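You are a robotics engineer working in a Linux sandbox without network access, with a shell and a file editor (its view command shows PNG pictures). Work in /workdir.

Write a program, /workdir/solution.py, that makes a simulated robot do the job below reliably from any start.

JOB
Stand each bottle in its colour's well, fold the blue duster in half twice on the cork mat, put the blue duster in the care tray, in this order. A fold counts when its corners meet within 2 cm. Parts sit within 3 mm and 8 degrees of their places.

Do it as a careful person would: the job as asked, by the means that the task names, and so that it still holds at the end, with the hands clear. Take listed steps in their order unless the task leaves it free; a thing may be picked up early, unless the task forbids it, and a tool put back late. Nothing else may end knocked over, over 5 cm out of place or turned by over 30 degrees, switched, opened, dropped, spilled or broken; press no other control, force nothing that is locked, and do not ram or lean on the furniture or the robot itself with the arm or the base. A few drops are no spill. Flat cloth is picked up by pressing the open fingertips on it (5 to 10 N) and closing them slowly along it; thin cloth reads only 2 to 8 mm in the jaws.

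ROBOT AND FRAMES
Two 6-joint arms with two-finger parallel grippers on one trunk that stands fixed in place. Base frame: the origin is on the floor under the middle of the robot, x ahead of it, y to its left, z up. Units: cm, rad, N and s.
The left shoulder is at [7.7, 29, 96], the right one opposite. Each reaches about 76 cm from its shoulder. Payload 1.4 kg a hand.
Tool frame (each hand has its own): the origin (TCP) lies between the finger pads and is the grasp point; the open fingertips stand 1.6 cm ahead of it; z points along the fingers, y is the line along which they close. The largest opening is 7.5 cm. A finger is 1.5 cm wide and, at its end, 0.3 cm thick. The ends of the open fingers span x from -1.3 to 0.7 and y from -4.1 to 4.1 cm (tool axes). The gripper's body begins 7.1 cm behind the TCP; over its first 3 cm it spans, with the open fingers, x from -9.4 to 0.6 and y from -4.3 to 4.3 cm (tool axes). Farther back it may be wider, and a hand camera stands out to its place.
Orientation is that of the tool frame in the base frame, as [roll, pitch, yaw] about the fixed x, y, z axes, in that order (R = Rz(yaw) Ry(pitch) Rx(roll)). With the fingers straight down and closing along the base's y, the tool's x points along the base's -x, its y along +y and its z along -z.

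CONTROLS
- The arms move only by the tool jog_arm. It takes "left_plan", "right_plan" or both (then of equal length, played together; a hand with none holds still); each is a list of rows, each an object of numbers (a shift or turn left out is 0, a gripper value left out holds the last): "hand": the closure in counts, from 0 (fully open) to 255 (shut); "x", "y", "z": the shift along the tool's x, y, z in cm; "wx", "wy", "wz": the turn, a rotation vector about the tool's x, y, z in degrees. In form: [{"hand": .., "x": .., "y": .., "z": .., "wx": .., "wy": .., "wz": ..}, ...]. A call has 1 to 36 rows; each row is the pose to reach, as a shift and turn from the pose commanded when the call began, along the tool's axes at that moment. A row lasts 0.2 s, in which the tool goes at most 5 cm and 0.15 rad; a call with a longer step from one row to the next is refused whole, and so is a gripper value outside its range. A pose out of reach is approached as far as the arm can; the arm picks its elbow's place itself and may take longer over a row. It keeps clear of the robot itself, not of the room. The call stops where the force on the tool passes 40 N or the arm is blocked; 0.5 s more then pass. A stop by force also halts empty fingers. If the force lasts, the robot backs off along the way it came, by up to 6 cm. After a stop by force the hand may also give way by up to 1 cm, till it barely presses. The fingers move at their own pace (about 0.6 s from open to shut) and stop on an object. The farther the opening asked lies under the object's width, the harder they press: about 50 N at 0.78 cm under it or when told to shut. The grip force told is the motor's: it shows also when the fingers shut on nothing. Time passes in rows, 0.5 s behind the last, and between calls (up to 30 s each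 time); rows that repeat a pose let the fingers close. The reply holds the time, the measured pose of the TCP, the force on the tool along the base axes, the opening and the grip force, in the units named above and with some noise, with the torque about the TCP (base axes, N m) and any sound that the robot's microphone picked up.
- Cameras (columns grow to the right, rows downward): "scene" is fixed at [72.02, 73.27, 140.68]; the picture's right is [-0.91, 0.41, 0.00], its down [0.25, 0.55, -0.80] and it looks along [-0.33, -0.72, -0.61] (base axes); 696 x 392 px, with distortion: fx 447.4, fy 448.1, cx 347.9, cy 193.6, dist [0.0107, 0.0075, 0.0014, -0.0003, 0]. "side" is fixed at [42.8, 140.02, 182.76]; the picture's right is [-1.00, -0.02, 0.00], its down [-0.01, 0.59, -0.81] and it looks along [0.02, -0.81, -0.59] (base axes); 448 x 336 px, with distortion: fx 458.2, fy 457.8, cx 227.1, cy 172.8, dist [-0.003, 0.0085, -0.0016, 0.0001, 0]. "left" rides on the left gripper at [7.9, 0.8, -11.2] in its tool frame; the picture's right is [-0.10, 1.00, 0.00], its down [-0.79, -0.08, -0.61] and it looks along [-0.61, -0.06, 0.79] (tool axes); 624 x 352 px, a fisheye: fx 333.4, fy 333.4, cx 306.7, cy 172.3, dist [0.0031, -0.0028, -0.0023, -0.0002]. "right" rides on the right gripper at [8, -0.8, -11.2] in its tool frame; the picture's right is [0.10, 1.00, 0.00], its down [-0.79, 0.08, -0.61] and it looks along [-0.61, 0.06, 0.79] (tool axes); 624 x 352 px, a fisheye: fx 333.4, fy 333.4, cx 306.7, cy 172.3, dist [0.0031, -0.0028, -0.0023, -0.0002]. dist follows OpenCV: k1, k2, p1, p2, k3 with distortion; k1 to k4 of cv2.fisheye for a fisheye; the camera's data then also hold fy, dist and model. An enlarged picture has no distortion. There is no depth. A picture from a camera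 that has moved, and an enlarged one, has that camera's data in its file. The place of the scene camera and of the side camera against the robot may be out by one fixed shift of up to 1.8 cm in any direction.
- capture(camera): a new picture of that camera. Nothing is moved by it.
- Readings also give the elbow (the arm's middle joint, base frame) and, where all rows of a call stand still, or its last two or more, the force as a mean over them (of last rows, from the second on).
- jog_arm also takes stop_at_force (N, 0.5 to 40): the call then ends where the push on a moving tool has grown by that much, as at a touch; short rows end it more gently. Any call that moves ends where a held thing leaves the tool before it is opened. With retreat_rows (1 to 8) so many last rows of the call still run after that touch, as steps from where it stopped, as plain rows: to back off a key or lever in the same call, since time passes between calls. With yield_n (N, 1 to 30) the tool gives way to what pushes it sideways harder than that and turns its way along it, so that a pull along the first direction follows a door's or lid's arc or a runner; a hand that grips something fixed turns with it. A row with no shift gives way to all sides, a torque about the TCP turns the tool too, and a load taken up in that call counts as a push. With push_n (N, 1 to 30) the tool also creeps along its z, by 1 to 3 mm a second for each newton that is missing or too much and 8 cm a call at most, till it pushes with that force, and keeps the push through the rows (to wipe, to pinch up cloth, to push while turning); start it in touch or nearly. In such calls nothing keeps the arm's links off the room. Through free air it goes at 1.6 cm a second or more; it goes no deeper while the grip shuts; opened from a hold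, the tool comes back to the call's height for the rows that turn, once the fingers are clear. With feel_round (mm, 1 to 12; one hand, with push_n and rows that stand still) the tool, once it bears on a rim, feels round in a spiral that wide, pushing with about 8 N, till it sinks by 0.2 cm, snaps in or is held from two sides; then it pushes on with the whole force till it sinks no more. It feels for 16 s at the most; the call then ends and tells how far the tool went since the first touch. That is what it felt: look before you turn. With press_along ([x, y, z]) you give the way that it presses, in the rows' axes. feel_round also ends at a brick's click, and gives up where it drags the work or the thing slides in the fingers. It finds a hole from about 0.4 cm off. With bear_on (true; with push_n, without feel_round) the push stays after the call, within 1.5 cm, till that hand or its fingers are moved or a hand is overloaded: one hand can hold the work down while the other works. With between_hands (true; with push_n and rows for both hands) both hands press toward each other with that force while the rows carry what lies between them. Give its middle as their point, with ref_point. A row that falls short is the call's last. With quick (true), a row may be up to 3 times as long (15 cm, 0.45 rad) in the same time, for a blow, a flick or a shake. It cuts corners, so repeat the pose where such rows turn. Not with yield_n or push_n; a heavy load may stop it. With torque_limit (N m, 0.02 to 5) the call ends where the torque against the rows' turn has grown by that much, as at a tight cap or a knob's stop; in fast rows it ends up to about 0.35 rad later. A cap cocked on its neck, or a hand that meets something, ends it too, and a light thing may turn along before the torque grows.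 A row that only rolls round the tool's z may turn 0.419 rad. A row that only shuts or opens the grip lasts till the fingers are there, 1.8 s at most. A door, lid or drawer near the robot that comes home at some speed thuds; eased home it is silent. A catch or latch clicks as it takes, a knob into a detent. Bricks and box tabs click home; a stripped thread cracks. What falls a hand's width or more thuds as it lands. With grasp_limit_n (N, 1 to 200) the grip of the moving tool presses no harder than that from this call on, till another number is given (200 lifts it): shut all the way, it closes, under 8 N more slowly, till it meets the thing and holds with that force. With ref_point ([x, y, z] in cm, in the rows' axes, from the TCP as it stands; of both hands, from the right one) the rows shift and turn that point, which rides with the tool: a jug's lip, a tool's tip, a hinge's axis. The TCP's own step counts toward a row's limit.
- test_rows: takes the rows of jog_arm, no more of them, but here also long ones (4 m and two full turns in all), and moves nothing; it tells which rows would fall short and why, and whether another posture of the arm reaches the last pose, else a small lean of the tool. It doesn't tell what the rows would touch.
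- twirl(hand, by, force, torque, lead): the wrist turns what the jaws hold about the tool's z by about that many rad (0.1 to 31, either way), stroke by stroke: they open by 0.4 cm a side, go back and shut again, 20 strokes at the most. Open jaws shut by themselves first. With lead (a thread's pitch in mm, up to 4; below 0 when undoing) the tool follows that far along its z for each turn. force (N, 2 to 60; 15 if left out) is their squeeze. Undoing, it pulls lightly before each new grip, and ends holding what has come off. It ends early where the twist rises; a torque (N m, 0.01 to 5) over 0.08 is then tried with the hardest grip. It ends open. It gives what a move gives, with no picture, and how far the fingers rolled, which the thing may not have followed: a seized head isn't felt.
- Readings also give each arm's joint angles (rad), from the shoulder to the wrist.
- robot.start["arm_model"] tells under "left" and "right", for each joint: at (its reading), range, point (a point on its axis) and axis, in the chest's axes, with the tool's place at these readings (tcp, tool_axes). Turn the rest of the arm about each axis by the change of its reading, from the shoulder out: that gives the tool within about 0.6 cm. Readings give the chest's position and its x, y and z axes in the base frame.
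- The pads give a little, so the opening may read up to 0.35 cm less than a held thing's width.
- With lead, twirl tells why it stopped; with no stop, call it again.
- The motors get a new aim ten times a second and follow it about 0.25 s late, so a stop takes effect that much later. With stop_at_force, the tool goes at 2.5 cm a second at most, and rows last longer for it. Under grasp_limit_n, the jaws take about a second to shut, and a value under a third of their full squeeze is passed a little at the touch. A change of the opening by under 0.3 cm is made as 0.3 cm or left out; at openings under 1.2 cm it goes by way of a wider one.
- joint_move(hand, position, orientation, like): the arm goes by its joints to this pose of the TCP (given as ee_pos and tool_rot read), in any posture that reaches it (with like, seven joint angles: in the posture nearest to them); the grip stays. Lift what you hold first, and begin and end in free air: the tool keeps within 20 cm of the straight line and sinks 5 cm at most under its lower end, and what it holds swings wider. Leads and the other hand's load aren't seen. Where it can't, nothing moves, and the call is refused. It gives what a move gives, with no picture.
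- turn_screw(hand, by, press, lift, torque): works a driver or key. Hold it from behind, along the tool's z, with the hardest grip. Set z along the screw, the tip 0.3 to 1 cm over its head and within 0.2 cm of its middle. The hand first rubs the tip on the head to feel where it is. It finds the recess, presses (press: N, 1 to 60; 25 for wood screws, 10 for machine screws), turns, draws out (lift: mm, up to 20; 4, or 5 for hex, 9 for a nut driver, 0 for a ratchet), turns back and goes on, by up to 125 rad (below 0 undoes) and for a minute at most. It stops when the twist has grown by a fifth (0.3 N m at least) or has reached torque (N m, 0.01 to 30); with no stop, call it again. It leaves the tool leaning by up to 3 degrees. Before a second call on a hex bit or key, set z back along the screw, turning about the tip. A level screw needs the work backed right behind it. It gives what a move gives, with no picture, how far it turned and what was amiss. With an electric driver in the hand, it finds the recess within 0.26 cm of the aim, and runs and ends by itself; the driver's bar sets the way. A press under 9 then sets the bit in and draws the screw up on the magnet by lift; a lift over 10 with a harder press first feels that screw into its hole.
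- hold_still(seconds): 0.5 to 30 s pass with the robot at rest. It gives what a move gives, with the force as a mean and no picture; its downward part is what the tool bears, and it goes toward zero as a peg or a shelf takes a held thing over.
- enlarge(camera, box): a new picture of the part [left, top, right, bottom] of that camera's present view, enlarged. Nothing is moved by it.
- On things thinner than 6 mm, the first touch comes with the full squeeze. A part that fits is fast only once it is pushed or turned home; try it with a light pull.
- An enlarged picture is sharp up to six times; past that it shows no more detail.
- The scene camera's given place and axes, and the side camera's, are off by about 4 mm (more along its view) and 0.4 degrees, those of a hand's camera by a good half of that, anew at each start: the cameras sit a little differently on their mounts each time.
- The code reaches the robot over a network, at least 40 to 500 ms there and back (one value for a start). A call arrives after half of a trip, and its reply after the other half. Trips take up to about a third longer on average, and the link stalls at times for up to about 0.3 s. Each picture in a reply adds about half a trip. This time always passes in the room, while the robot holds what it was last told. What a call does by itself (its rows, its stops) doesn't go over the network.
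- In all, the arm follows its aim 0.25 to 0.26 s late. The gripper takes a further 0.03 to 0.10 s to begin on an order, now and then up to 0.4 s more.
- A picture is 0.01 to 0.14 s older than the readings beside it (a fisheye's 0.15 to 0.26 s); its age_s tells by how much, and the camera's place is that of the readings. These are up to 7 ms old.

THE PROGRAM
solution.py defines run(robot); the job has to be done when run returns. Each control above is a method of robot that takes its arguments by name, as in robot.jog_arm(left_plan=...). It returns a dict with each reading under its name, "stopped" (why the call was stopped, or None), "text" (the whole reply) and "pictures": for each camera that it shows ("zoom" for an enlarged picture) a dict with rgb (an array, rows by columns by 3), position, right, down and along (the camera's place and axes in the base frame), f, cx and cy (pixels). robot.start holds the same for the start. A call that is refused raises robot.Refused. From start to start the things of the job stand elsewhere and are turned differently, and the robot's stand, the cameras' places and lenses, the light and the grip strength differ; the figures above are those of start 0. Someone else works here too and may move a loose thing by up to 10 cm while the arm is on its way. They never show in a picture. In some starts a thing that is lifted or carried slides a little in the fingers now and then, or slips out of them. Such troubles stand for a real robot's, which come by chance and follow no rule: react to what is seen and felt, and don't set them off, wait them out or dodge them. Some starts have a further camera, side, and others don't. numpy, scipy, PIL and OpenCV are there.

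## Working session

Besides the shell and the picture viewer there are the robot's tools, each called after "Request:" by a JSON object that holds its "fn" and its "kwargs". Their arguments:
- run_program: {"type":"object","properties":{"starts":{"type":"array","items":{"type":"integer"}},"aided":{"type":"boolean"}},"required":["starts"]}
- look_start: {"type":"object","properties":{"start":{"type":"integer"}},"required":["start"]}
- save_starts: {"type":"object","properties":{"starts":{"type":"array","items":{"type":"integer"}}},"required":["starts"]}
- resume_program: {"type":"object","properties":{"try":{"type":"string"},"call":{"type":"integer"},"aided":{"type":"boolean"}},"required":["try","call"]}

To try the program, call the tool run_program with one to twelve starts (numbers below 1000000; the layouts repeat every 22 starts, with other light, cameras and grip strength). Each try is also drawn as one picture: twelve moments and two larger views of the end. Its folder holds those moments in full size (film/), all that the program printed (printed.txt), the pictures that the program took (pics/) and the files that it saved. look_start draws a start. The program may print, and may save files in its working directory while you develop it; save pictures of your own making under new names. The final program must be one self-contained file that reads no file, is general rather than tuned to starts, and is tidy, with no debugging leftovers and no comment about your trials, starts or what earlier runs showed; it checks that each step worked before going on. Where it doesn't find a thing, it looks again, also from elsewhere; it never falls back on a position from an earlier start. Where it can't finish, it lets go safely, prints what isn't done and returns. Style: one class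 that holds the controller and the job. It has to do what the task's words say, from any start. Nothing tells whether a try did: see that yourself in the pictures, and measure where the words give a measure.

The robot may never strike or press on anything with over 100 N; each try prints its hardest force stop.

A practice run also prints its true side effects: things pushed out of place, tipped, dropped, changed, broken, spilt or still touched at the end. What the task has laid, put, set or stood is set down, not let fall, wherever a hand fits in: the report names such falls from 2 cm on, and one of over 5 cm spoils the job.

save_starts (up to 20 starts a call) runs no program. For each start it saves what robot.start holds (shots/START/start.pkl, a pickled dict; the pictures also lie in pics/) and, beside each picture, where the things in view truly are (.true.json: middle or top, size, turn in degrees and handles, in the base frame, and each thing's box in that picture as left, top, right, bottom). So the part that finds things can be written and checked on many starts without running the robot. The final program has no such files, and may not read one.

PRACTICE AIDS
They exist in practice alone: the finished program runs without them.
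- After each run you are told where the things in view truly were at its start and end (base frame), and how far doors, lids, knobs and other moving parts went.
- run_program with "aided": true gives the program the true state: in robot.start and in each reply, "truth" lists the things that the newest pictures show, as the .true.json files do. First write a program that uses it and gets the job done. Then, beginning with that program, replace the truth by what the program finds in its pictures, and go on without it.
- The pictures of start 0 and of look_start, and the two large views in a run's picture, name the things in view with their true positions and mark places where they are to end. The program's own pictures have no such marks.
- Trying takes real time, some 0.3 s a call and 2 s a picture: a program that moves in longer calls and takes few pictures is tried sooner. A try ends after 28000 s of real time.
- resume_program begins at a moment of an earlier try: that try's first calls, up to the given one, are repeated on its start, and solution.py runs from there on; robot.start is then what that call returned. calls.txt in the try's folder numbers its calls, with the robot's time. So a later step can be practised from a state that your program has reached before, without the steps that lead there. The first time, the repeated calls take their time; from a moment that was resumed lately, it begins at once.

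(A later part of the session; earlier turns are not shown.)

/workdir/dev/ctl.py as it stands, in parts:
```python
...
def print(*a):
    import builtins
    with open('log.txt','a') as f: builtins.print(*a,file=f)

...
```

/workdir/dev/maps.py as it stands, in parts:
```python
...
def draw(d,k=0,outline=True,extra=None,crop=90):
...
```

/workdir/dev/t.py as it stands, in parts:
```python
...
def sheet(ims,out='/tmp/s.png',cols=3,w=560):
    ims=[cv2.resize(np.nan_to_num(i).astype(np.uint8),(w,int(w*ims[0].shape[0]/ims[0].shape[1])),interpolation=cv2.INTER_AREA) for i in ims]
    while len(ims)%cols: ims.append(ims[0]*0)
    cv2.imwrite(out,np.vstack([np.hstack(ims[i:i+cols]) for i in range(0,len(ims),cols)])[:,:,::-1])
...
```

```bash
cd /workdir; cat dev/harness.py /tmp/batch.py dev/build.sh dev/mock.py dev/dg.py dev/maps.py dev/cp.py; ls runs | tail -30; du -sh runs; df -h . | tail -1
```

```text
import sys,pickle,time,traceback,os; sys.path.insert(0,'/workdir/dev')
from job import *
np.set_printoptions(precision=2,suppress=True,linewidth=200)
def fmt(v):
    if isinstance(v,(float,np.floating)): return f'{v:.2f}'
    if isinstance(v,dict): return '{'+', '.join(f'{k}: {fmt(x)}' for k,x in v.items())+'}'
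    if isinstance(v,(tuple,list)): return '('+', '.join(fmt(x) for x in v)+')'
    return str(v)
class Spy:
    def __init__(s,robot,n=0):
        s.r=robot; s.start=robot.start; s.Refused=robot.Refused; s.n=n; s.truth={}; s.f=open('log.txt','w'); s.t=0; s.see(robot.start); s.calls=[('start',{},{k:v for k,v in robot.start.items() if k!='pictures'})]
    def see(s,rep):
        for t in rep.get('truth') or []: s.truth[t['name']]=dict(s.truth.get(t['name'],{}),**t,n=s.n)
    def __getattr__(s,name):
        def call(**k):
            s.n+=1
            rep=getattr(s.r,name)(**k); s.see(rep); s.t=rep.get('t',s.t)
            s.calls.append((name,k,{a:b for a,b in rep.items() if a!='pictures'}))
            if name in('capture','enlarge'): s.f.write(f"  #{s.n} {name} {k['camera']}\n")
            else:
                hs=[h for h in HANDS if h+'_plan' in k or k.get('hand')==h] or HANDS
                o={a:b for a,b in k.items() if not a.endswith('_plan') and a!='press_along'}
                s.f.write(f"  #{s.n} t{rep.get('t')} {name} n={len(k.get(hs[0]+'_plan',[]))} {o or ''} "+' | '.join(f"{h[0]} {rep[h+'_ee_pos']} F{rep[h+'_contact_force']} w{rep[h+'_gripper_width']}" for h in hs)+(f" STOP {rep['stopped']}" if rep.get('stopped') else '')+''.join(' SHORT '+l[:5]+l[l.find('(row'):][:110] for l in rep['text'].split('\n') if 'out of reach' in l)+''.join(' LEANT '+l[:150] for l in rep['text'].split('\n') if 'leant' in l)+''.join(' SND '+l for l in rep['text'].split('\n') if 'sound' in l.lower() or 'hear' in l.lower())+'\n')
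            s.f.flush(); return rep
        return call
class Dev(CareKitJob):
    def note(s,*v):
        s.robot.f.write(' '.join(fmt(x) for x in v)+'\n'); s.robot.f.flush()
    def T(s,name,key='centre'):
        return np.array(s.robot.truth[name][key],float)+s.off
    def get_bearings(s):
        super().get_bearings()
        s.off=s.mat-np.array(s.robot.truth['cork mat']['top']) if 'cork mat' in s.robot.truth else np.zeros(3)
    def corners(s,say=True):
        t=s.robot.truth['blue duster']; k=np.array(t['own_corners'])+s.off
        if say: s.note('TRUE corners',(k-s.mat).round(1).tolist(),'open',t.get('lies_open'),'top',t.get('top_z'),'sides',norm(k-np.roll(k,-1,0)).round(1),'n',t['n'])
        return k
    def look_at_duster(s,*a,**k):
        m=super().look_at_duster(*a,**k)
        if m is not None and 'blue duster' in s.robot.truth:
            s.note('MAP',s.robot.n,'area',m.area,'hidden',m.hidden); s.dump_map(m,s.corners())
        elif m is not None: s.note('MAP',s.robot.n,'area',m.area,'hidden',m.hidden); s.dump_map(m,None)
        return m
    def dump_map(s,m,k):
        tops=[np.nan_to_num(sample(v.rgb,project(v,at_height(plane_grid(m.grid[170,170],34,.1),s.mat[2]+.1)))).clip(0,255).astype(np.uint8) for v in m.views]
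        s.last_map=f'map{s.robot.n:03d}.pkl'
        pickle.dump(dict(mask=np.packbits(m.mask),unseen=np.packbits(m.mask),shape=m.mask.shape,mat=np.r_[m.grid[170,170],s.mat[2]],corners=k,cams=[(v.name,v.position) for v in m.views],tops=[cv2.imencode('.jpg',t,[1,95])[1] for t in tops],truth=s.robot.truth.get('blue duster')),open(f'map{s.robot.n:03d}.pkl','wb'))
    def planned(s,m,spots):
        d=pickle.load(open(s.last_map,'rb')); d['spots']={h:vars(p).copy() for h,p in spots.items()}; pickle.dump(d,open(s.last_map,'wb'))
    def grips(s,tag,hands):
        if 'blue duster' not in s.robot.truth: return
        k=s.corners(False)
        s.note(tag,*[f"{h} w{s.opening(h)} corner{norm(k-s.tip(h)).argmin()} d{norm(k-s.tip(h)).min():.1f}" for h in hands])
    def pinch(s,spots,m,*a,**k):
        ok=super().pinch(spots,m,*a,**k); s.note('PINCH',ok,*[f'{h} w{s.opening(h)}' for h in spots]); return ok
    def snap(s,name='scene',hands=HANDS,drop=36):
        p=np.array([s.tip(h) for h in hands]); s.look_closer(name,np.r_[p+[0,5,5],p+[0,-5,5],p+[0,5,-drop],p+[0,-5,-drop]])
    def hang(s,*a):
        r=super().hang(*a); s.grips('HUNG span %.1f'%r,a[0]); return r
    def stage(s,name,cam='scene',at=None,size=MAT_SIDE):
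        at=s.tray.bed if name in('in3','done3') else at
        s.look_closer(cam,at_height(rectangle(s.mat if at is None else at,0,size),s.mat[2]))
        s.note('STAGE',name,s.robot.n,*[(s.tip(h)-s.mat).round(1) for h in HANDS])
        if 'blue duster' in s.robot.truth: s.corners()
    def save(s,tag=''):
        d={k:v for k,v in s.__dict__.items() if k!='robot' and not callable(v)}
        d=pickle.loads(pickle.dumps(d))
        for v in list(d['views'].values()): v.rgb=v.rgb.astype(np.float16)
        for l in d['edges_seen'].values():
            for v,e in l:
                if not any(v is w for w in d['views'].values()): v.rgb=None
        d['state']={k:v for k,v in d['state'].items() if k!='pictures'}
        pickle.dump((d,s.robot.n,s.robot.truth),open(f'ck{s.robot.n}{tag}.pkl','wb')); s.note('CHECKPOINT',s.robot.n,tag)
def restore(cls,fn,robot=None):
    d,n,truth=pickle.load(open(fn,'rb')); j=cls.__new__(cls); j.__dict__.update(d)
    for v in j.views.values(): v.rgb=v.rgb.astype(np.float32)
    if robot is not None: j.robot=Spy(robot,n); j.robot.truth={**truth,**j.robot.truth}; j.state=robot.start if 'left_ee_pos' in robot.start else j.state
    else: j.robot=SimpleNamespace(truth=truth,f=sys.stdout,n=n)
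    return j
def guarded(job,f):
    t=time.time()
    try: f(); job.note('END ok',job.robot.t,time.time()-t)
    except Exception: job.note(traceback.format_exc()); print(traceback.format_exc()[-70:])
    pickle.dump(job.robot.calls,open('calls.pkl','wb'))

def resume(cls,robot,table):
    st=int(os.getcwd().split('start')[-1].split('_')[0]); return restore(cls,'/workdir/runs/'+table[st],robot)

def start_no(): return int(os.getcwd().split('start')[-1].split('_')[0])

def pop():
    q=open('/workdir/queue.txt').read().strip().split('\n'); open('/workdir/queue.txt','w').write('\n'.join(q[1:])+'\n'); return eval(q[0])

def close(j,h,tag,size=5):
    p=j.tip(h); ax=j.pose(h)[1]; j.views[h].tool=j.reading(h)
    pic=j.robot.enlarge(camera=h,box=[200,90,420,214]) if h=='left' else j.robot.enlarge(camera=h,box=[196,90,416,214])
    k=j.corners(False); d=k-p; near=np.argsort(norm(d)); near=[i for i in near if norm(d[i])<7]
    u=unit(ax[:2,1]); j.note('STAGE',tag,'w',j.opening(h),'tip',(p-j.mat).round(1),*[f'c{i} y{d[i,:2]@u:.1f} x{d[i,:2]@across(u):.1f} z{k[i,2]-j.mat[2]:.1f}' for i in sorted(near)])
import sys; sys.path.insert(0,'/workdir/dev')
from harness import *
def variant(st):
    v=dict(place1=[(3.3,2.8)],wipe1=4.0,open1=2.5,place2=(3.3,3.2),grip3='scoop',end3=5.5,wipe3=2.0)
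    if st%2: v.update(place1=[(2.6,2.2),(2.4,1.0)],wipe1=0.,open1=4.5)
    if st%4>=2: v.update(grip3='ridge',end3=7.5,wipe3=0.)
    return v
def run(robot):
    j=Dev(Spy(robot)); st=start_no(); j.rounds=9; j.v=variant(st); j.note('VARIANT',j.v)
    def f():
        j.get_bearings()
        try: j.stand_bottles()
        except Unfinished as e: j.note('BOTTLES',str(e)); return
        j.fold_and_stow_duster()
    guarded(j,f)
cd /workdir; cat src/*.py > dev/job.py
"""Dry run of the duster steps on an ideal robot, with synthetic maps."""
from harness import *
import glob
class Fake:
    def __init__(s,st): s.st=dict(st); s.f=open('/tmp/mock.log','w'); s.n=0; s.truth={}; s.t=0; s.calls=[]
    def jog_arm(s,**k):
        s.n+=1; rows=0
        for h in HANDS:
            if h+'_plan' in k:
                P=k[h+'_plan']; rows=len(P); r=P[-1]; R=Rotation.from_euler('xyz',s.st[h+'_tool_rot']).as_matrix()
                d=np.array([r['x'],r['y'],r['z']])
                if 'stop_at_force' in k: d=d*0.11
                s.st[h+'_ee_pos']=(np.array(s.st[h+'_ee_pos'])+R@d).tolist()
                s.st[h+'_tool_rot']=Rotation.from_matrix(R@turn(np.radians([r['wx'],r['wy'],r['wz']]))).as_euler('xyz').tolist()
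                if 'hand' in r: s.st[h+'_gripper_width']=max(.2,7.5*(1-r['hand']/255))
        s.t+=.2*rows+.7; s.st=dict(s.st,stopped=None,text=''); return s.st
class M(Dev):
    def look(s,n): return s.views[n]
    def look_closer(s,n,p): return s.views[n]
    def shift_seen(s,*a): return np.zeros(2)
    def save(s): pass
    def planned(s,*a): pass
    def find_kit(s,*a): return True
    def stage(s,n,*a,**k): print('  ',n,round(s.robot.t),*[(s.tip(h)-s.mat).round(1) for h in HANDS],*[np.degrees(s.stance(h)).round() for h in HANDS])
    def move(s,paths,**k):
        w=min(s.margin(h,p) for h in paths for p in paths[h]); n=len(next(iter(paths.values())))
        g=min(s.gaps({h:paths[h][i] for h in paths}).min() for i in range(n))
        if w<0.04 or g<2: print('     tight: margin %.2f gap %.1f'%(w,g),[f.name for f in traceback.extract_stack()[-5:-1]])
        return super().move(paths,**k)
    def sight_corner(s,h,guess,inward,reach): return SimpleNamespace(place=guess,inward=inward,wrong=0.01)
    def look_at_duster(s,hands):
        g=plane_grid(s.duster_place,34,.2); w=s.work_place(); c,size=s.script.pop(0); l=g-w-c
        mask=((l>0)&(l<size)).all(-1); return make_map(g,mask,mask&False,[])
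def dry(v,ck='018_start4',shift=(0,0)):
    j=restore(M,sorted(glob.glob(f'/workdir/runs/{ck}/ck*'),key=lambda f:int(f.split('ck')[-1][:-4]))[0]); j.robot=Fake(j.state); j.v=v; j.rounds=6
    j.script=[((8,8),(12,15)),((0,0),(26,29.2)),((0,0),(14.4,29.3)),((0,15),(14.4,14.3)),((-6,-26),(14.4,14.3))]
    t=time.time(); j.fold_and_stow_duster(); print('sim',j.robot.t,'cpu',time.time()-t)
from t import *
import re
for d in sorted(glob.glob(f'/workdir/runs/{sys.argv[1]}*'),key=lambda d:int(d.split('start')[-1].split('_')[0])):
    out=[]
    for l in open(d+'/log.txt'):
        l=l.strip()
        if l.startswith('BOX'): out.append('\n B'+l.split()[1]+' '+re.sub(r'\s+',' ',l[l.rfind('['):]))
        elif l.startswith('PINCH'): out.append(l.replace('PINCH ','P').replace('left ','l').replace('right ','r').replace('True','+').replace('False','-'))
        elif l.startswith('HUNG'): out.append(re.sub(r' w[\d.]+','',l).replace('HUNG span ','H').replace('left corner','l').replace('right corner','r'))
        elif l.startswith('SIGHT'): out.append('S'+re.sub(r'\s+',' ',l[l.rfind('['):]))
        elif l.startswith('STAGE'): out.append(l.split()[1])
        elif l.startswith(('BOTTLES','EXP','END')): out.append(l)
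        elif 'STOP' in l and 'stop_at_force' not in l: out.append('STOP'+l.split()[0]+l[l.find('STOP')+4:][:40])
        elif 'SHORT' in l: out.append('short'+l.split()[0])
    print('==',d.split('/')[-1],' '.join(out))
from t import *
def load_map(f):
    d=pickle.load(open(f,'rb')); n=d['shape'][0]*d['shape'][1]
    for k in('mask','unseen'): d[k]=np.unpackbits(d[k])[:n].reshape(d['shape']).astype(bool)
    d['tops']=[cv2.imdecode(t,1) for t in d['tops']]; d['grid']=plane_grid(d['mat'],34,.2); d['file']=f; return d
def px(d,p): return tuple(int(round(a)) for a in (np.asarray(p)[:2]-d['mat'][:2]+34)*10)
def show(im,crop=90): return np.ascontiguousarray(im[crop:-crop,crop:-crop].transpose(1,0,2)[::-1,::-1])
def draw(d,k=0,outline=True,extra=None,crop=90):
    im=np.clip(d['tops'][k]*1.35,0,255).astype(np.uint8)
    if outline:
        for c in cv2.findContours(d['mask'].astype(np.uint8),cv2.RETR_EXTERNAL,cv2.CHAIN_APPROX_NONE)[0]: cv2.polylines(im,[c*2],True,(255,255,255),1)
    if d['corners'] is not None:
        for p,col in zip(d['corners'],((255,0,0),(0,255,0),(255,255,0),(255,0,255))): cv2.circle(im,px(d,p),4,col,-1)
    for h,p in d.get('spots',{}).items():
        cv2.line(im,px(d,p['place']-p['inward']*p['width']/2),px(d,p['place']+p['inward']*p['width']/2),(0,0,0) if h=='left' else (255,128,0),3)
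    if extra: extra(d,im)
    return label(show(im,crop),d['file'].split('/')[-2].split('_')[1].replace('start','s')+' '+d['file'][-7:-4]+' '+str((d['truth'] or {}).get('lies_open','')))
if __name__=='__main__':
    fs=sorted(sum([glob.glob(f'/workdir/runs/{p}*/map*.pkl') for p in sys.argv[1].split(',')],[])); cols=int(sys.argv[2]); ks=[int(k) for k in (sys.argv[3] if len(sys.argv)>3 else '0').split(',')]
    sheet([draw(d,k,outline=len(sys.argv)<5) for d in map(load_map,fs) for k in ks],cols=cols,w=min(500,1600//cols))
from callpics import *
ims=[]; cols=int(sys.argv[3]); w=1600//cols; h=int(w*.58); lim=int(sys.argv[4]) if len(sys.argv)>4 else 99
for r in sys.argv[1].split(','):
    for d in sorted(glob.glob(f'/workdir/runs/{r}')):
        got=sorted(sum([before(os.path.basename(d),tag) for tag in sys.argv[2].split(',')],[]))[:lim]
        for n,f,l in got: ims.append(label(fit(np.clip(pic(f)['rgb']*1.25,0,255).astype(np.uint8),w,h),f"s{d.split('start')[-1]} {n} "+' '.join(l.split()[:2])))
sheet(ims,cols=cols,w=w)
037_start4
038_start4
039_start4
040_start4
041_start4
042_start4
043_start4
044_start4
045_start4
046_start4
047_start4
048_start4
049_start4
050_start4
051_start0
051_start1
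051_start10
051_start2
051_start21
051_start3
051_start4
051_start5
051_start6
051_start7
052_start0
052_start1
052_start2
052_start3
052_start4
052_start5
1.7G	runs
/dev/vda        252G  3.3G   78G   5% /
```

```bash
cd /workdir/dev; python dg.py 051; python maps.py 051_start0,051_start1_,051_start7,051_start4 9; cat t.py | head -50
```

```text
== 051_start0 
 B0 [ 9.25 17.78] 0.75 short#85 short#87 P+ lw0.16 rw0.31 short#88 H24.4 l1 d6.1 r3 d2.3 
 B0 [21.92 22.03] 0.89 P- lw0.0 rw0.0 
 B0 [21.52 22.06] 0.91 P+ rw0.31 lw0.18 H18.9 l0 d1.5 r3 d2.8 
 B0 [22.13 21.07] 0.96 short#141 short#143 P+ lw0.23 rw0.2 H17.2 l1 d2.1 r2 d4.7 
 B0 [23.01 25.45] 0.98 P+ lw0.16 H0.0 l0 d2.0 
 B0 [27.23 16.17] 0.61 short#170 short#173 short#174 short#177 short#179 P- lw0.8 rw0.0 H0.0 l3 d5.9 
 B0 [19.55 18.59] 0.79 P- lw3.6 rw3.6 
 B0 [19.67 18.54] 0.78 P- lw0.0 rw0.26 H0.0 r1 d1.7 
 B0 [30.49 13.66] 0.75 P+ lw0.23 rw0.2 H33.1 l1 d2.4 r3 d1.7
== 051_start1 
 B0 [10.91 19.09] 0.83 P+ lw0.29 rw0.25 H20.9 l2 d2.7 r3 d3.6 
 B0 [18.43 21.5 ] 0.88 P+ lw0.5 rw0.16 H20.2 l2 d3.5 r0 d0.5 
 B0 [18.62 19.96] 0.77 short#117 short#119 short#121 P+ rw0.31 lw0.31 H13.7 l3 d5.7 r0 d2.5 
 B0 [25.56 22.12] 0.89 P+ lw0.45 rw0.13 H22.6 l3 d4.4 r2 d3.9 
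 B0 [22.93 25.76] 0.85 P+ lw0.22 H0.0 l1 d1.0 
 B0 [30.19 13.58] 0.86 short#168 P+ lw0.27 rw0.22 H20.1 l1 d1.6 r0 d6.3 
 B0 [15.52 23.87] 0.88 P+ rw0.43 lw0.23 H22.7 l2 d1.3 r3 d2.0 
 B0 [28.11 23.73] 0.96 short#215 P+ lw0.22 rw0.31 H15.1 l1 d2.1 r0 d4.5 
 B0 [24.2 26.6] 0.96 P- lw0.0 rw0.32 H0.0 r3 d1.9
== 051_start2 BOTTLES the yellow bottle does not go into its well END ok 88.00 180.60
== 051_start3 
 B0 [16.86 14.19] 0.80 short#80 P+ rw0.18 lw0.27 H30.4 l1 d5.8 r3 d1.1 
 B0 [21.64 25.76] 0.74 P+ rw0.21 lw0.17 H23.1 l2 d1.9 r3 d2.0 
 B0 [25.97 28.95] 0.99 P+ lw0.2 rw0.18 H26.5 l1 d1.0 r0 d0.6 drawn S[-3.8 1. ] -21.00 0.005 S[-3.4 -0.8] 21.00 0.001 hover 
 B0 [25.14 29.46] 1.00 P+ lw0.18 rw0.21 H26.5 l2 d0.5 r3 d0.2 drawn S[-3.8 1.2] -21.00 0.005 S[-3.4 -0.8] 21.00 0.003 hover 
 B0 [25.9 29.59] 0.96 P+ lw0.21 rw0.18 H27.0 l1 d0.6 r0 d0.7 drawn S[-3.8 1. ] -21.00 0.005 S[-2.8 -0.2] 21.00 0.001 hover 
 B0 [24.72 29.67] 0.96 P+ lw0.16 rw0.18 H27.3 l2 d0.6 r3 d1.0 drawn S[-3.8 1. ] -21.00 0.005 S[-3.4 -1. ] 21.00 0.001 hover 
 B0 [25.61 30.03] 0.98 P+ lw0.23 rw0.2 H26.6 l1 d0.3 r0 d0.5 drawn S[-3.4 0.8] -21.00 0.001 S[-3.8 -1. ] 21.00 0.001 hover 
 B0 [24.78 29.52] 0.96 P+ lw0.17 rw0.2 H27.2 l2 d1.2 r3 d0.3 drawn S[-3.2 0.2] -21.00 0.001 S[-3.2 -0.6] 21.00 0.001 hover 
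 B0 [23.4 29.6] 1.01 P+ lw0.23 rw0.2 H26.9 l1 d1.2 r0 d0.6 drawn S[-3.8 1. ] -21.00 0.005 S[-3.6 -0.6] 21.00 0.001 hover
== 051_start4 
 B0 [ 8.27 19.54] 0.91 P+ lw0.5 H0.0 l0 d2.6 
 B0 [11.67 14.21] 0.84 P- lw0.0 
 B0 [12. 14.21] 0.85 P+ lw0.12 H0.0 l1 d3.2 
 B0 [27.53 15.92] 0.78 P+ lw0.24 rw0.26 H21.5 l0 d7.6 r2 d8.4 
 B0 [18.6 17.48] 0.72 P+ lw0.24 H0.0 l1 d4.5 
 B0 [28.1 14.29] 0.75 STOP#167 stopped in row 11 (left hand): the held P+ lw0.24 rw0.17 H14.4 l2 d9.0 r3 d3.1 
 B0 [22.3 19.29] 0.89 P+ lw0.24 rw0.22 H23.4 l3 d2.0 r0 d1.9 
 B0 [26.37 26.68] 0.92 short#211 P+ lw0.14 rw0.22 H26.2 l2 d0.5 r1 d0.7 drawn S[-3.4 1.6] -21.00 0.001 S[-3.8 -1.2] 21.00 0.000 hover 
 B0 [29.23 29.57] 1.00 P+ lw0.19 rw0.17 H26.7 l3 d2.6 r0 d1.3 drawn S[-3.6 1.4] -21.00 0.001 S[-3. -0.4] 21.00 0.001 hover
== 051_start5 
 B0 [ 7.97 19.26] 0.90 P+ lw0.34 rw0.42 H22.3 l1 d4.9 r3 d6.2 
 B0 [18.28 22.22] 0.72 P+ rw0.27 lw0.15 H24.0 l0 d2.4 r3 d8.5 
 B0 [21.95 28.29] 0.83 P+ lw0.27 rw0.15 H26.7 l1 d0.7 r2 d0.5 drawn S[-3.8 1.2] -21.00 0.005 S[-3. -0.4] 21.00 0.001 hover 
 B0 [26.25 29.51] 0.98 P+ lw0.19 rw0.19 H27.5 l0 d1.2 r3 d1.0 drawn S[-3.8 1. ] -21.00 0.005 S[-3.8 -0.6] 21.00 0.001 hover 
 B0 [26.15 29.59] 0.99 P+ lw0.27 rw0.15 H26.9 l1 d1.0 r2 d0.9 drawn S[-3.6 0.4] -21.00 0.005 S[-3.8 -0.4] 21.00 0.006 hover placed 
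 B1 [17. 30.9] 0.97 P+ lw0.27 rw0.19 H25.7 l1 d0.7 r2 d1.4 drawn S[-3.8 1.2] -21.00 0.005 S[-3.4 -0.6] 21.00 0.003 hover placed 
 B1 [17.4 30.2] 0.99 P+ lw0.23 rw0.19 H23.7 l1 d0.8 r2 d2.0 
 B0 [23.48 29.43] 0.98 P+ lw0.15 rw0.27 H27.1 l0 d0.9 r3 d0.9 drawn S[-3.4 0.8] -21.00 0.001 S[-3.6 -0.8] 21.00 0.005 hover 
 B0 [25.04 29.6 ] 1.01 P+ lw0.27 rw0.19 H25.9 l1 d0.6 r2 d1.6 drawn S[-2.6 0. ] -21.00 0.005 S[-3.8 -0.6] 21.00 0.005 hover placed
== 051_start6 
 B0 [ 8.45 19.23] 0.90 P+ lw0.36 rw0.25 H22.2 l1 d6.4 r3 d8.1 
 B0 [ 9.1 26.33] 0.92 P+ lw0.21 rw0.21 H35.4 l1 d2.2 r3 d1.4 
 B0 [24.05 27.24] 0.79 P+ lw0.07 rw0.23 H41.4 l3 d40.6 r3 d1.3 drawn STOP#130 stopped in row 3 (left hand): the force 
 B0 [32.43 16.46] 0.82 P+ lw0.26 rw0.24 H11.0 l1 d11.3 r1 d2.2 
 B0 [26.19 17.77] 0.90 STOP#166 stopped in row 3 (left hand): the held  P- rw0.29 lw0.0 H0.0 r1 d0.8 
 B0 [29.75 13.12] 0.83 P+ rw0.3 lw0.3 H27.4 l3 d6.4 r1 d2.4 
 B0 [18.44 27.6 ] 0.87 P+ lw0.29 rw0.2 H22.1 l3 d7.6 r1 d6.0 
 B0 [17.82 27.27] 0.90 P+ lw0.21 H0.0 l3 d6.9 
 B0 [19.87 14.13] 0.89 short#240 P+ lw0.2 rw0.16 H38.2 l2 d1.7 r0 d1.1
== 051_start7 
 B0 [10.5 21.08] 0.81 P+ lw0.42 rw0.23 H31.6 l1 d2.9 r3 d0.8 
 B0 [21.58 28. ] 0.73 P+ lw0.19 rw0.19 H18.9 l1 d2.4 r2 d1.9 
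 B0 [24. 25.8] 0.94 short#123 short#125 P- rw0.0 lw0.19 H0.0 l3 d2.2 
 B0 [28.36 16.57] 0.75 short#136 P- lw3.57 rw3.61 
 B0 [28.3 16.3] 0.76 P+ lw0.19 H0.0 l1 d2.6 STOP#150 stopped in row 16 (left hand): the arm  STOP#154 stopped in row 11 (left hand): the arm  
 B0 [18.98 23.97] 0.78 P- lw3.57 rw3.61 STOP#161 stopped in row 10 (left hand): the arm  
 B0 [11.58 18.77] 0.84 short#172 P- lw0.0 rw0.19 H0.0 r3 d9.2 
 B0 [15.16 15.48] 0.86 P+ lw0.42 rw0.19 H12.9 l3 d5.8 r0 d2.3 
 B0 [22.81 13.72] 0.79 P+ lw0.23 rw0.19 H19.6 l1 d3.9 r0 d0.9
== 051_start10 
 B0 [ 8.71 19.73] 0.75 P+ lw0.2 rw0.27 H22.3 l2 d2.4 r3 d2.8 
 B0 [28.97 29.03] 0.96 P+ lw0.26 rw0.21 H27.4 l1 d0.3 r0 d0.5 drawn S[-3.8 1. ] -21.00 0.005 S[-3.8 -1. ] 21.00 0.005 hover 
 B0 [26.37 29.58] 1.00 P+ lw0.23 rw0.21 H22.8 l2 d2.1 r3 d2.7 
 B0 [23.66 29.45] 1.00 P+ lw0.2 rw0.24 H26.7 l1 d0.6 r0 d0.3 drawn S[-3.6 0.6] -21.00 0.001 S[-3.8 -0.8] 21.00 0.005 hover 
 B0 [26.65 29.59] 1.01 P+ lw0.16 rw0.26 H27.7 l2 d1.3 r3 d0.9 drawn S[-3.8 1. ] -21.00 0.005 S[-3.8 -1.2] 21.00 0.005 hover 
 B0 [24.93 29.53] 1.01 P+ lw0.29 rw0.2 H26.7 l1 d1.2 r0 d0.4 drawn S[-3.8 0.8] -21.00 0.005 S[-3.2 0. ] 21.00 0.001 hover placed 
 B1 [16.2 29.8] 0.99 P+ rw0.27 P+ lw0.29 short#234 apex short#236 S[0. 0.] 0.00 1.000 hover2 short#239 placed2 short#242 short#243 short#247 
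 B2 [17.46 19.72] 0.97 short#256 STOP#258 stopped in row 9 (right hand): the held P- lw0.0 rw0.65 H0.0 r0 d7.2 
 B0 [20.72 15.55] 0.76 short#278 short#280 P+ rw0.29 lw0.24 H29.0 l2 d2.2 r0 d8.5
== 051_start21 STOP#66 stopped in row 7 (right hand): the held BOTTLES a bottle could not be stood in its well END ok 113.00 228.65
import sys,pickle,json,time,glob,os; sys.path.insert(0,'/workdir/dev')
from job import *
np.set_printoptions(precision=2,suppress=True,linewidth=200)
def start(s): return pickle.load(open(f'/workdir/shots/{s}/start.pkl','rb'))
def truth(s):
    T={}
    for c in('scene','side','right','left'):
        for t in json.load(open(f'/workdir/shots/{s}/pics/000_{c}.true.json'))['things']: T.setdefault(t['name'],{}).update(t)
    return T
def pic(fn):
    d=json.load(open(fn[:-4]+'.json')); d['rgb']=cv2.imread(fn)[:,:,::-1].copy(); return d
def sheet(ims,out='/tmp/s.png',cols=3,w=560):
    ims=[cv2.resize(np.nan_to_num(i).astype(np.uint8),(w,int(w*ims[0].shape[0]/ims[0].shape[1])),interpolation=cv2.INTER_AREA) for i in ims]
    while len(ims)%cols: ims.append(ims[0]*0)
    cv2.imwrite(out,np.vstack([np.hstack(ims[i:i+cols]) for i in range(0,len(ims),cols)])[:,:,::-1])
def label(im,t): im=np.nan_to_num(im).astype(np.uint8).copy(); cv2.putText(im,t,(4,18),0,.6,(255,255,0),2); return im
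```

```bash
cd /workdir/dev; python - <<'E'
from maps import *
fs=sum([sorted(glob.glob(f'/workdir/runs/051_start{s}/map*.pkl')) for s in (0,1,7,4,6)],[])
print(len(fs))
sheet([draw(d,0) for d in map(load_map,fs)],cols=9,w=220)
E
```

```text
45
```

View /tmp/s.png

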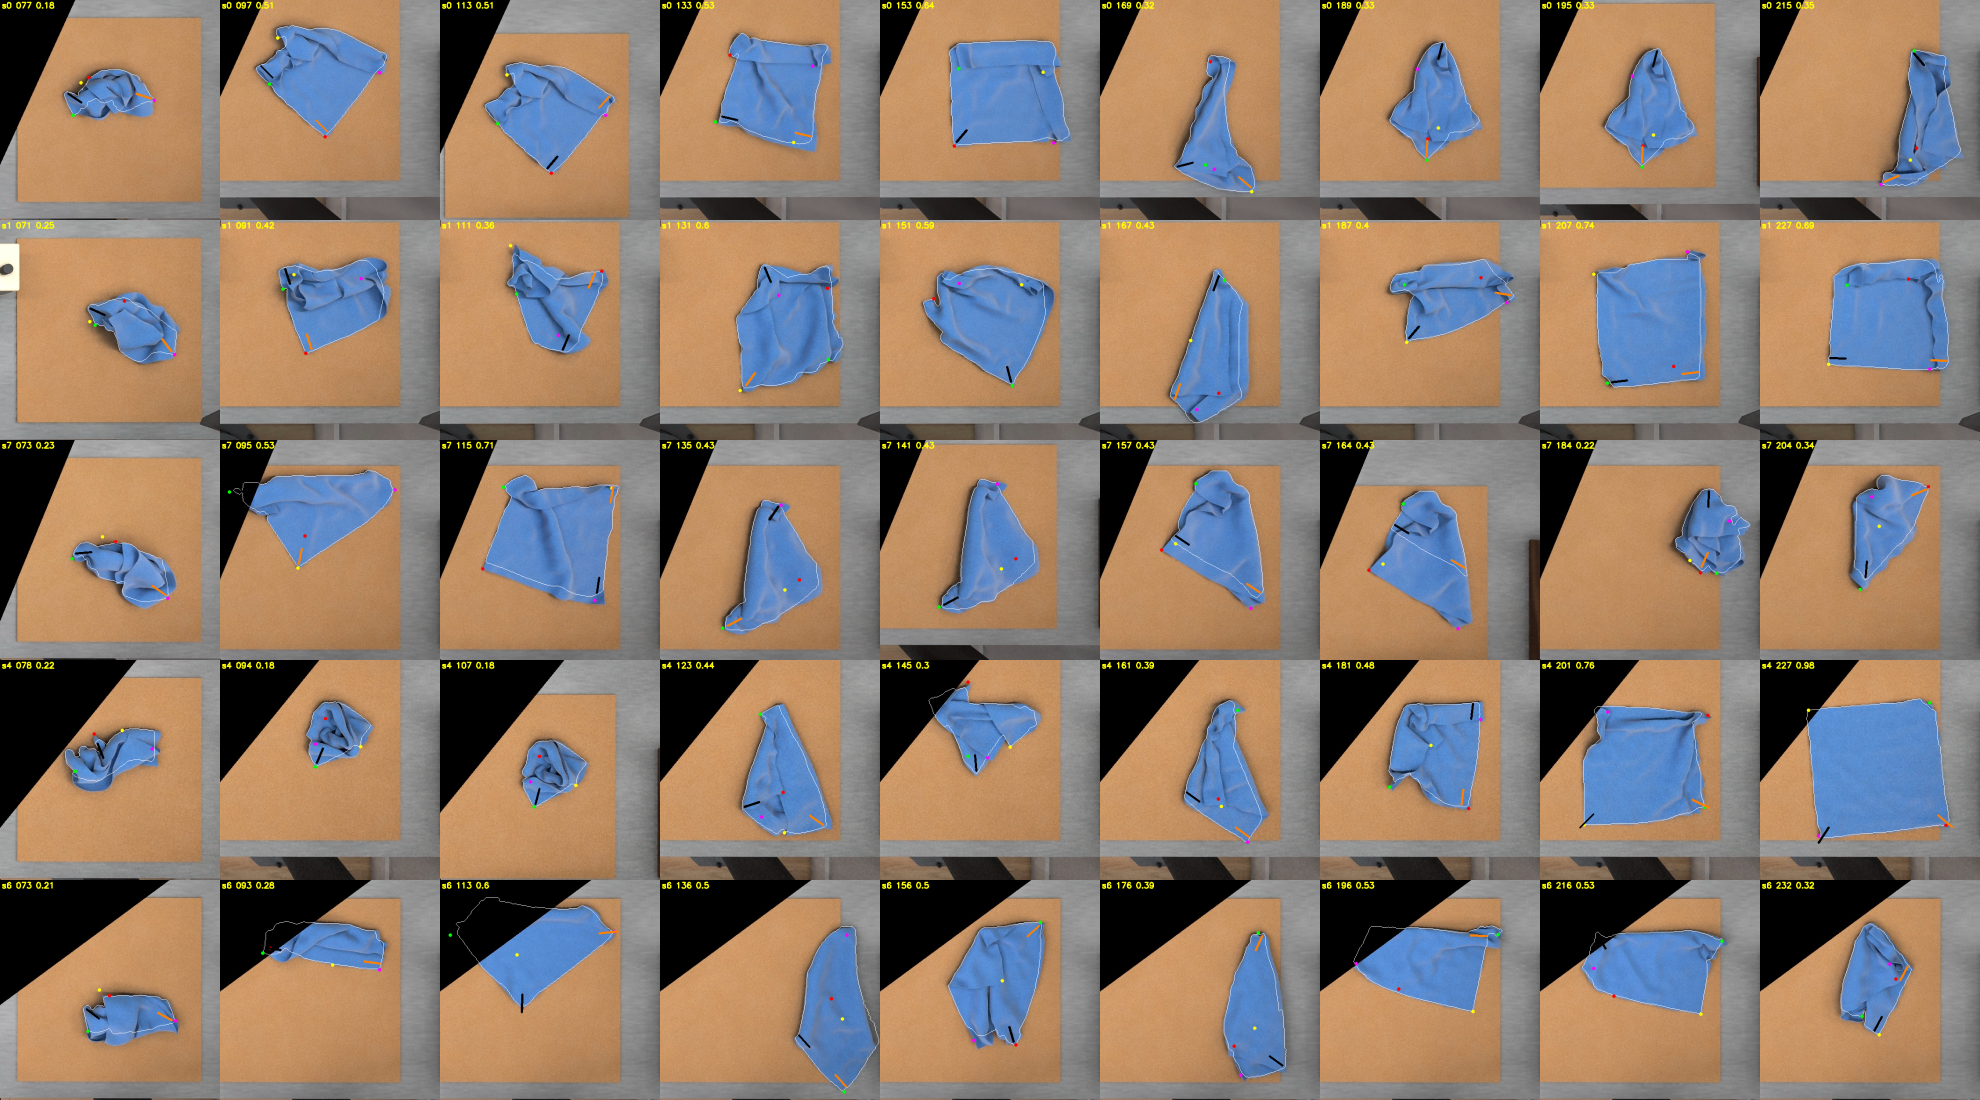

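```bash
cd /workdir/dev; cat callpics.py; grep -n -A2 'STAGE hover' ../runs/051_start3/log.txt | head -20; grep -n -B4 -A1 'STAGE hover' ../runs/051_start5/log.txt | head -30;  python cp.py 051_start3,051_start5,051_start10 'SIGHT' 4 4
```

```text
from t import *
import re
def call_pics(run):
    d=glob.glob(f'/workdir/runs/{run}')[0]
    calls=pickle.load(open(d+'/calls.pkl','rb'))
    fs=[f for f in sorted(glob.glob(d+'/pics/*.png'),key=lambda f:int(os.path.basename(f).split('_')[0])) if not os.path.basename(f).startswith('000')]
    ns=[i for i,c in enumerate(calls) if c[0] in('capture','enlarge')]
    log=open(d+'/log.txt').read(); first=int(re.search(r'#(\d+)',log).group(1))-1
    return {n+first:f for n,f in zip(ns,fs[len(fs)-len(ns):])},log
def before(run,tag):
    m,log=call_pics(run); out=[]; last=None
    for l in log.split('\n'):
        k=re.match(r'\s+#(\d+) (capture|enlarge)',l)
        if k: last=int(k.group(1))
        elif l.startswith(tag) and last in m: out.append((last,m[last],l))
    return out
def fit(im,w,h):
    s=min(w/im.shape[1],h/im.shape[0]); im=cv2.resize(im,None,fx=s,fy=s,interpolation=cv2.INTER_AREA); o=np.zeros((h,w,3),np.uint8); o[:im.shape[0],:im.shape[1]]=im; return o
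if __name__=='__main__':
    cols=int(sys.argv[3]); w=1600//cols; h=int(w*float(sys.argv[4]) if len(sys.argv)>4 else w)
    sheet([label(fit(np.clip(pic(f)['rgb']*1.3,0,255).astype(np.uint8),w,h),f"s{r.split('start')[1]} {n}") for r in sys.argv[1].split(',') for n,f,l in before(r,sys.argv[2])],cols=cols,w=w)
196:STAGE hover 128 [-7.1  8.   5.3] [ -6.7 -18.    5.2]
197-TRUE corners ((-6.70, -17.80, 5.30), (-7.60, 7.30, 5.60), (-10.90, 10.30, 0.10), (-11.80, -18.60, 0.10)) open 0.48 top 81.30 sides [25.1  7.1 28.9  7.3] n 128
198-  #129 t197.0 jog_arm n=12  l [59.17, 25.95, 79.35] F[-3.3, -1.3, -0.4] w0.2 | r [58.5, -0.55, 78.66] F[-0.3, 0.0, 0.1] w0.18
--
241:STAGE hover 154 [-7.   8.3  5.2] [ -6.7 -17.8   5.4]
242-TRUE corners ((-11.70, -20.40, 0.10), (-7.30, 8.20, 0.60), (-7.20, 7.80, 5.30), (-6.50, -18.00, 5.50)) open 0.47 top 81.00 sides [28.9  4.7 25.8  7.9] n 154
243-  #155 t241.1 jog_arm n=12  l [59.27, 25.48, 79.08] F[1.7, 0.1, 0.1] w0.17 | r [58.75, -0.96, 78.73] F[-3.6, -1.1, 0.3] w0.21
--
286:STAGE hover 180 [-7.2  8.3  5.2] [ -6.7 -18.1   5. ]
287-TRUE corners ((-6.90, -17.80, 4.90), (-6.60, 8.70, 5.30), (-7.40, 13.50, 0.10), (-11.50, -15.30, 0.10)) open 0.45 top 81.70 sides [26.5  7.1 29.1  7.1] n 180
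288-  #181 t285.3 jog_arm n=12  l [59.17, 26.07, 79.34] F[1.0, -0.9, 0.1] w0.21 | r [58.4, -0.89, 78.49] F[-1.9, 0.0, 0.5] w0.18
--
331:STAGE hover 206 [-6.9  8.4  5.2] [ -6.8 -18.5   5.3]
332-TRUE corners ((-11.50, -22.10, -0.20), (-11.50, 7.10, 0.10), (-6.70, 8.50, 5.80), (-7.20, -17.90, 5.10)) open 0.48 top 80.80 sides [29.2  7.6 26.4  8. ] n 206
333-  #207 t331.4 jog_arm n=12  l [59.28, 26.27, 79.13] F[-2.3, -0.5, 0.0] w0.16 | r [58.62, -1.18, 78.45] F[-1.0, -0.2, 1.3] w0.18
--
376:STAGE hover 232 [-6.9  8.3  5. ] [ -6.8 -18.    5.2]
377-TRUE corners ((-6.90, -17.70, 5.10), (-6.50, 8.50, 5.20), (-7.60, 11.00, 0.10), (-10.50, -17.50, 0.10)) open 0.45 top 81.10 sides [26.2  5.8 28.6  6.2] n 232
378-  #233 t376.1 jog_arm n=12  l [59.29, 25.79, 79.69] F[2.6, -0.1, 0.7] w0.23 | r [58.59, -0.88, 78.68] F[-2.3, -0.9, 0.4] w0.18
--
205-SIGHT left [-22.82  11.18] [-3.8  1.2] -21.00 0.005
206-  #135 capture right
207-SIGHT right [-22.02 -20.06] [-3.  -0.4] 21.00 0.001
208-  #136 enlarge scene
209:STAGE hover 136 [-11.6   8.5   5.2] [-10.8 -17.8   5.3]
210-TRUE corners ((-14.70, 13.90, 0.70), (-12.00, 8.30, 4.90), (-10.70, -18.10, 5.40), (-19.50, -14.90, 0.20)) open 0.53 top 80.40 sides [ 7.5 26.4 10.7 29.2] n 136
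--
250-SIGHT left [-22.82  11.37] [-3.8  1. ] -21.00 0.005
251-  #161 capture right
252-SIGHT right [-22.82 -20.59] [-3.8 -0.6] 21.00 0.001
253-  #162 enlarge scene
254:STAGE hover 162 [-11.6   8.7   5.2] [-11.3 -18.2   5.2]
255-TRUE corners ((-11.50, 9.00, 6.50), (-15.70, 11.70, 0.10), (-18.10, -17.10, 0.10), (-11.90, -17.90, 5.80)) open 0.53 top 80.80 sides [ 8.1 28.9  8.5 26.9] n 162
--
295-SIGHT left [-22.62  10.47] [-3.6  0.4] -21.00 0.005
296-  #187 capture right
297-SIGHT right [-22.82 -20.15] [-3.8 -0.4] 21.00 0.006
298-  #188 enlarge scene
299:STAGE hover 188 [-12.    8.5   4.6] [-11.8 -18.2   4.7]
300-TRUE corners ((-13.80, 13.90, 0.30), (-12.80, 7.70, 4.40), (-11.50, -18.50, 5.70), (-18.30, -15.00, 0.10)) open 0.51 top 80.20 sides [ 7.5 26.3  9.5 29.2] n 188
--
343-SIGHT left [-22.82  10.67] [-3.8  1.2] -21.00 0.005
344-  #214 capture right
345-SIGHT right [-22.42 -19.75] [-3.4 -0.6] 21.00 0.003
346-  #215 enlarge scene
347:STAGE hover 215 [-11.6   7.8   5.2] [-11.1 -17.6   5.2]
348-TRUE corners ((-14.50, 12.10, 0.60), (-11.50, 8.00, 4.70), (-11.20, -17.70, 6.30), (-17.10, -16.90, 0.30)) open 0.51 top 80.60 sides [ 6.5 25.8  8.5 29.1] n 215
--
425-SIGHT left [-22.42  10.95] [-3.4  0.8] -21.00 0.001
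426-  #261 capture right
```

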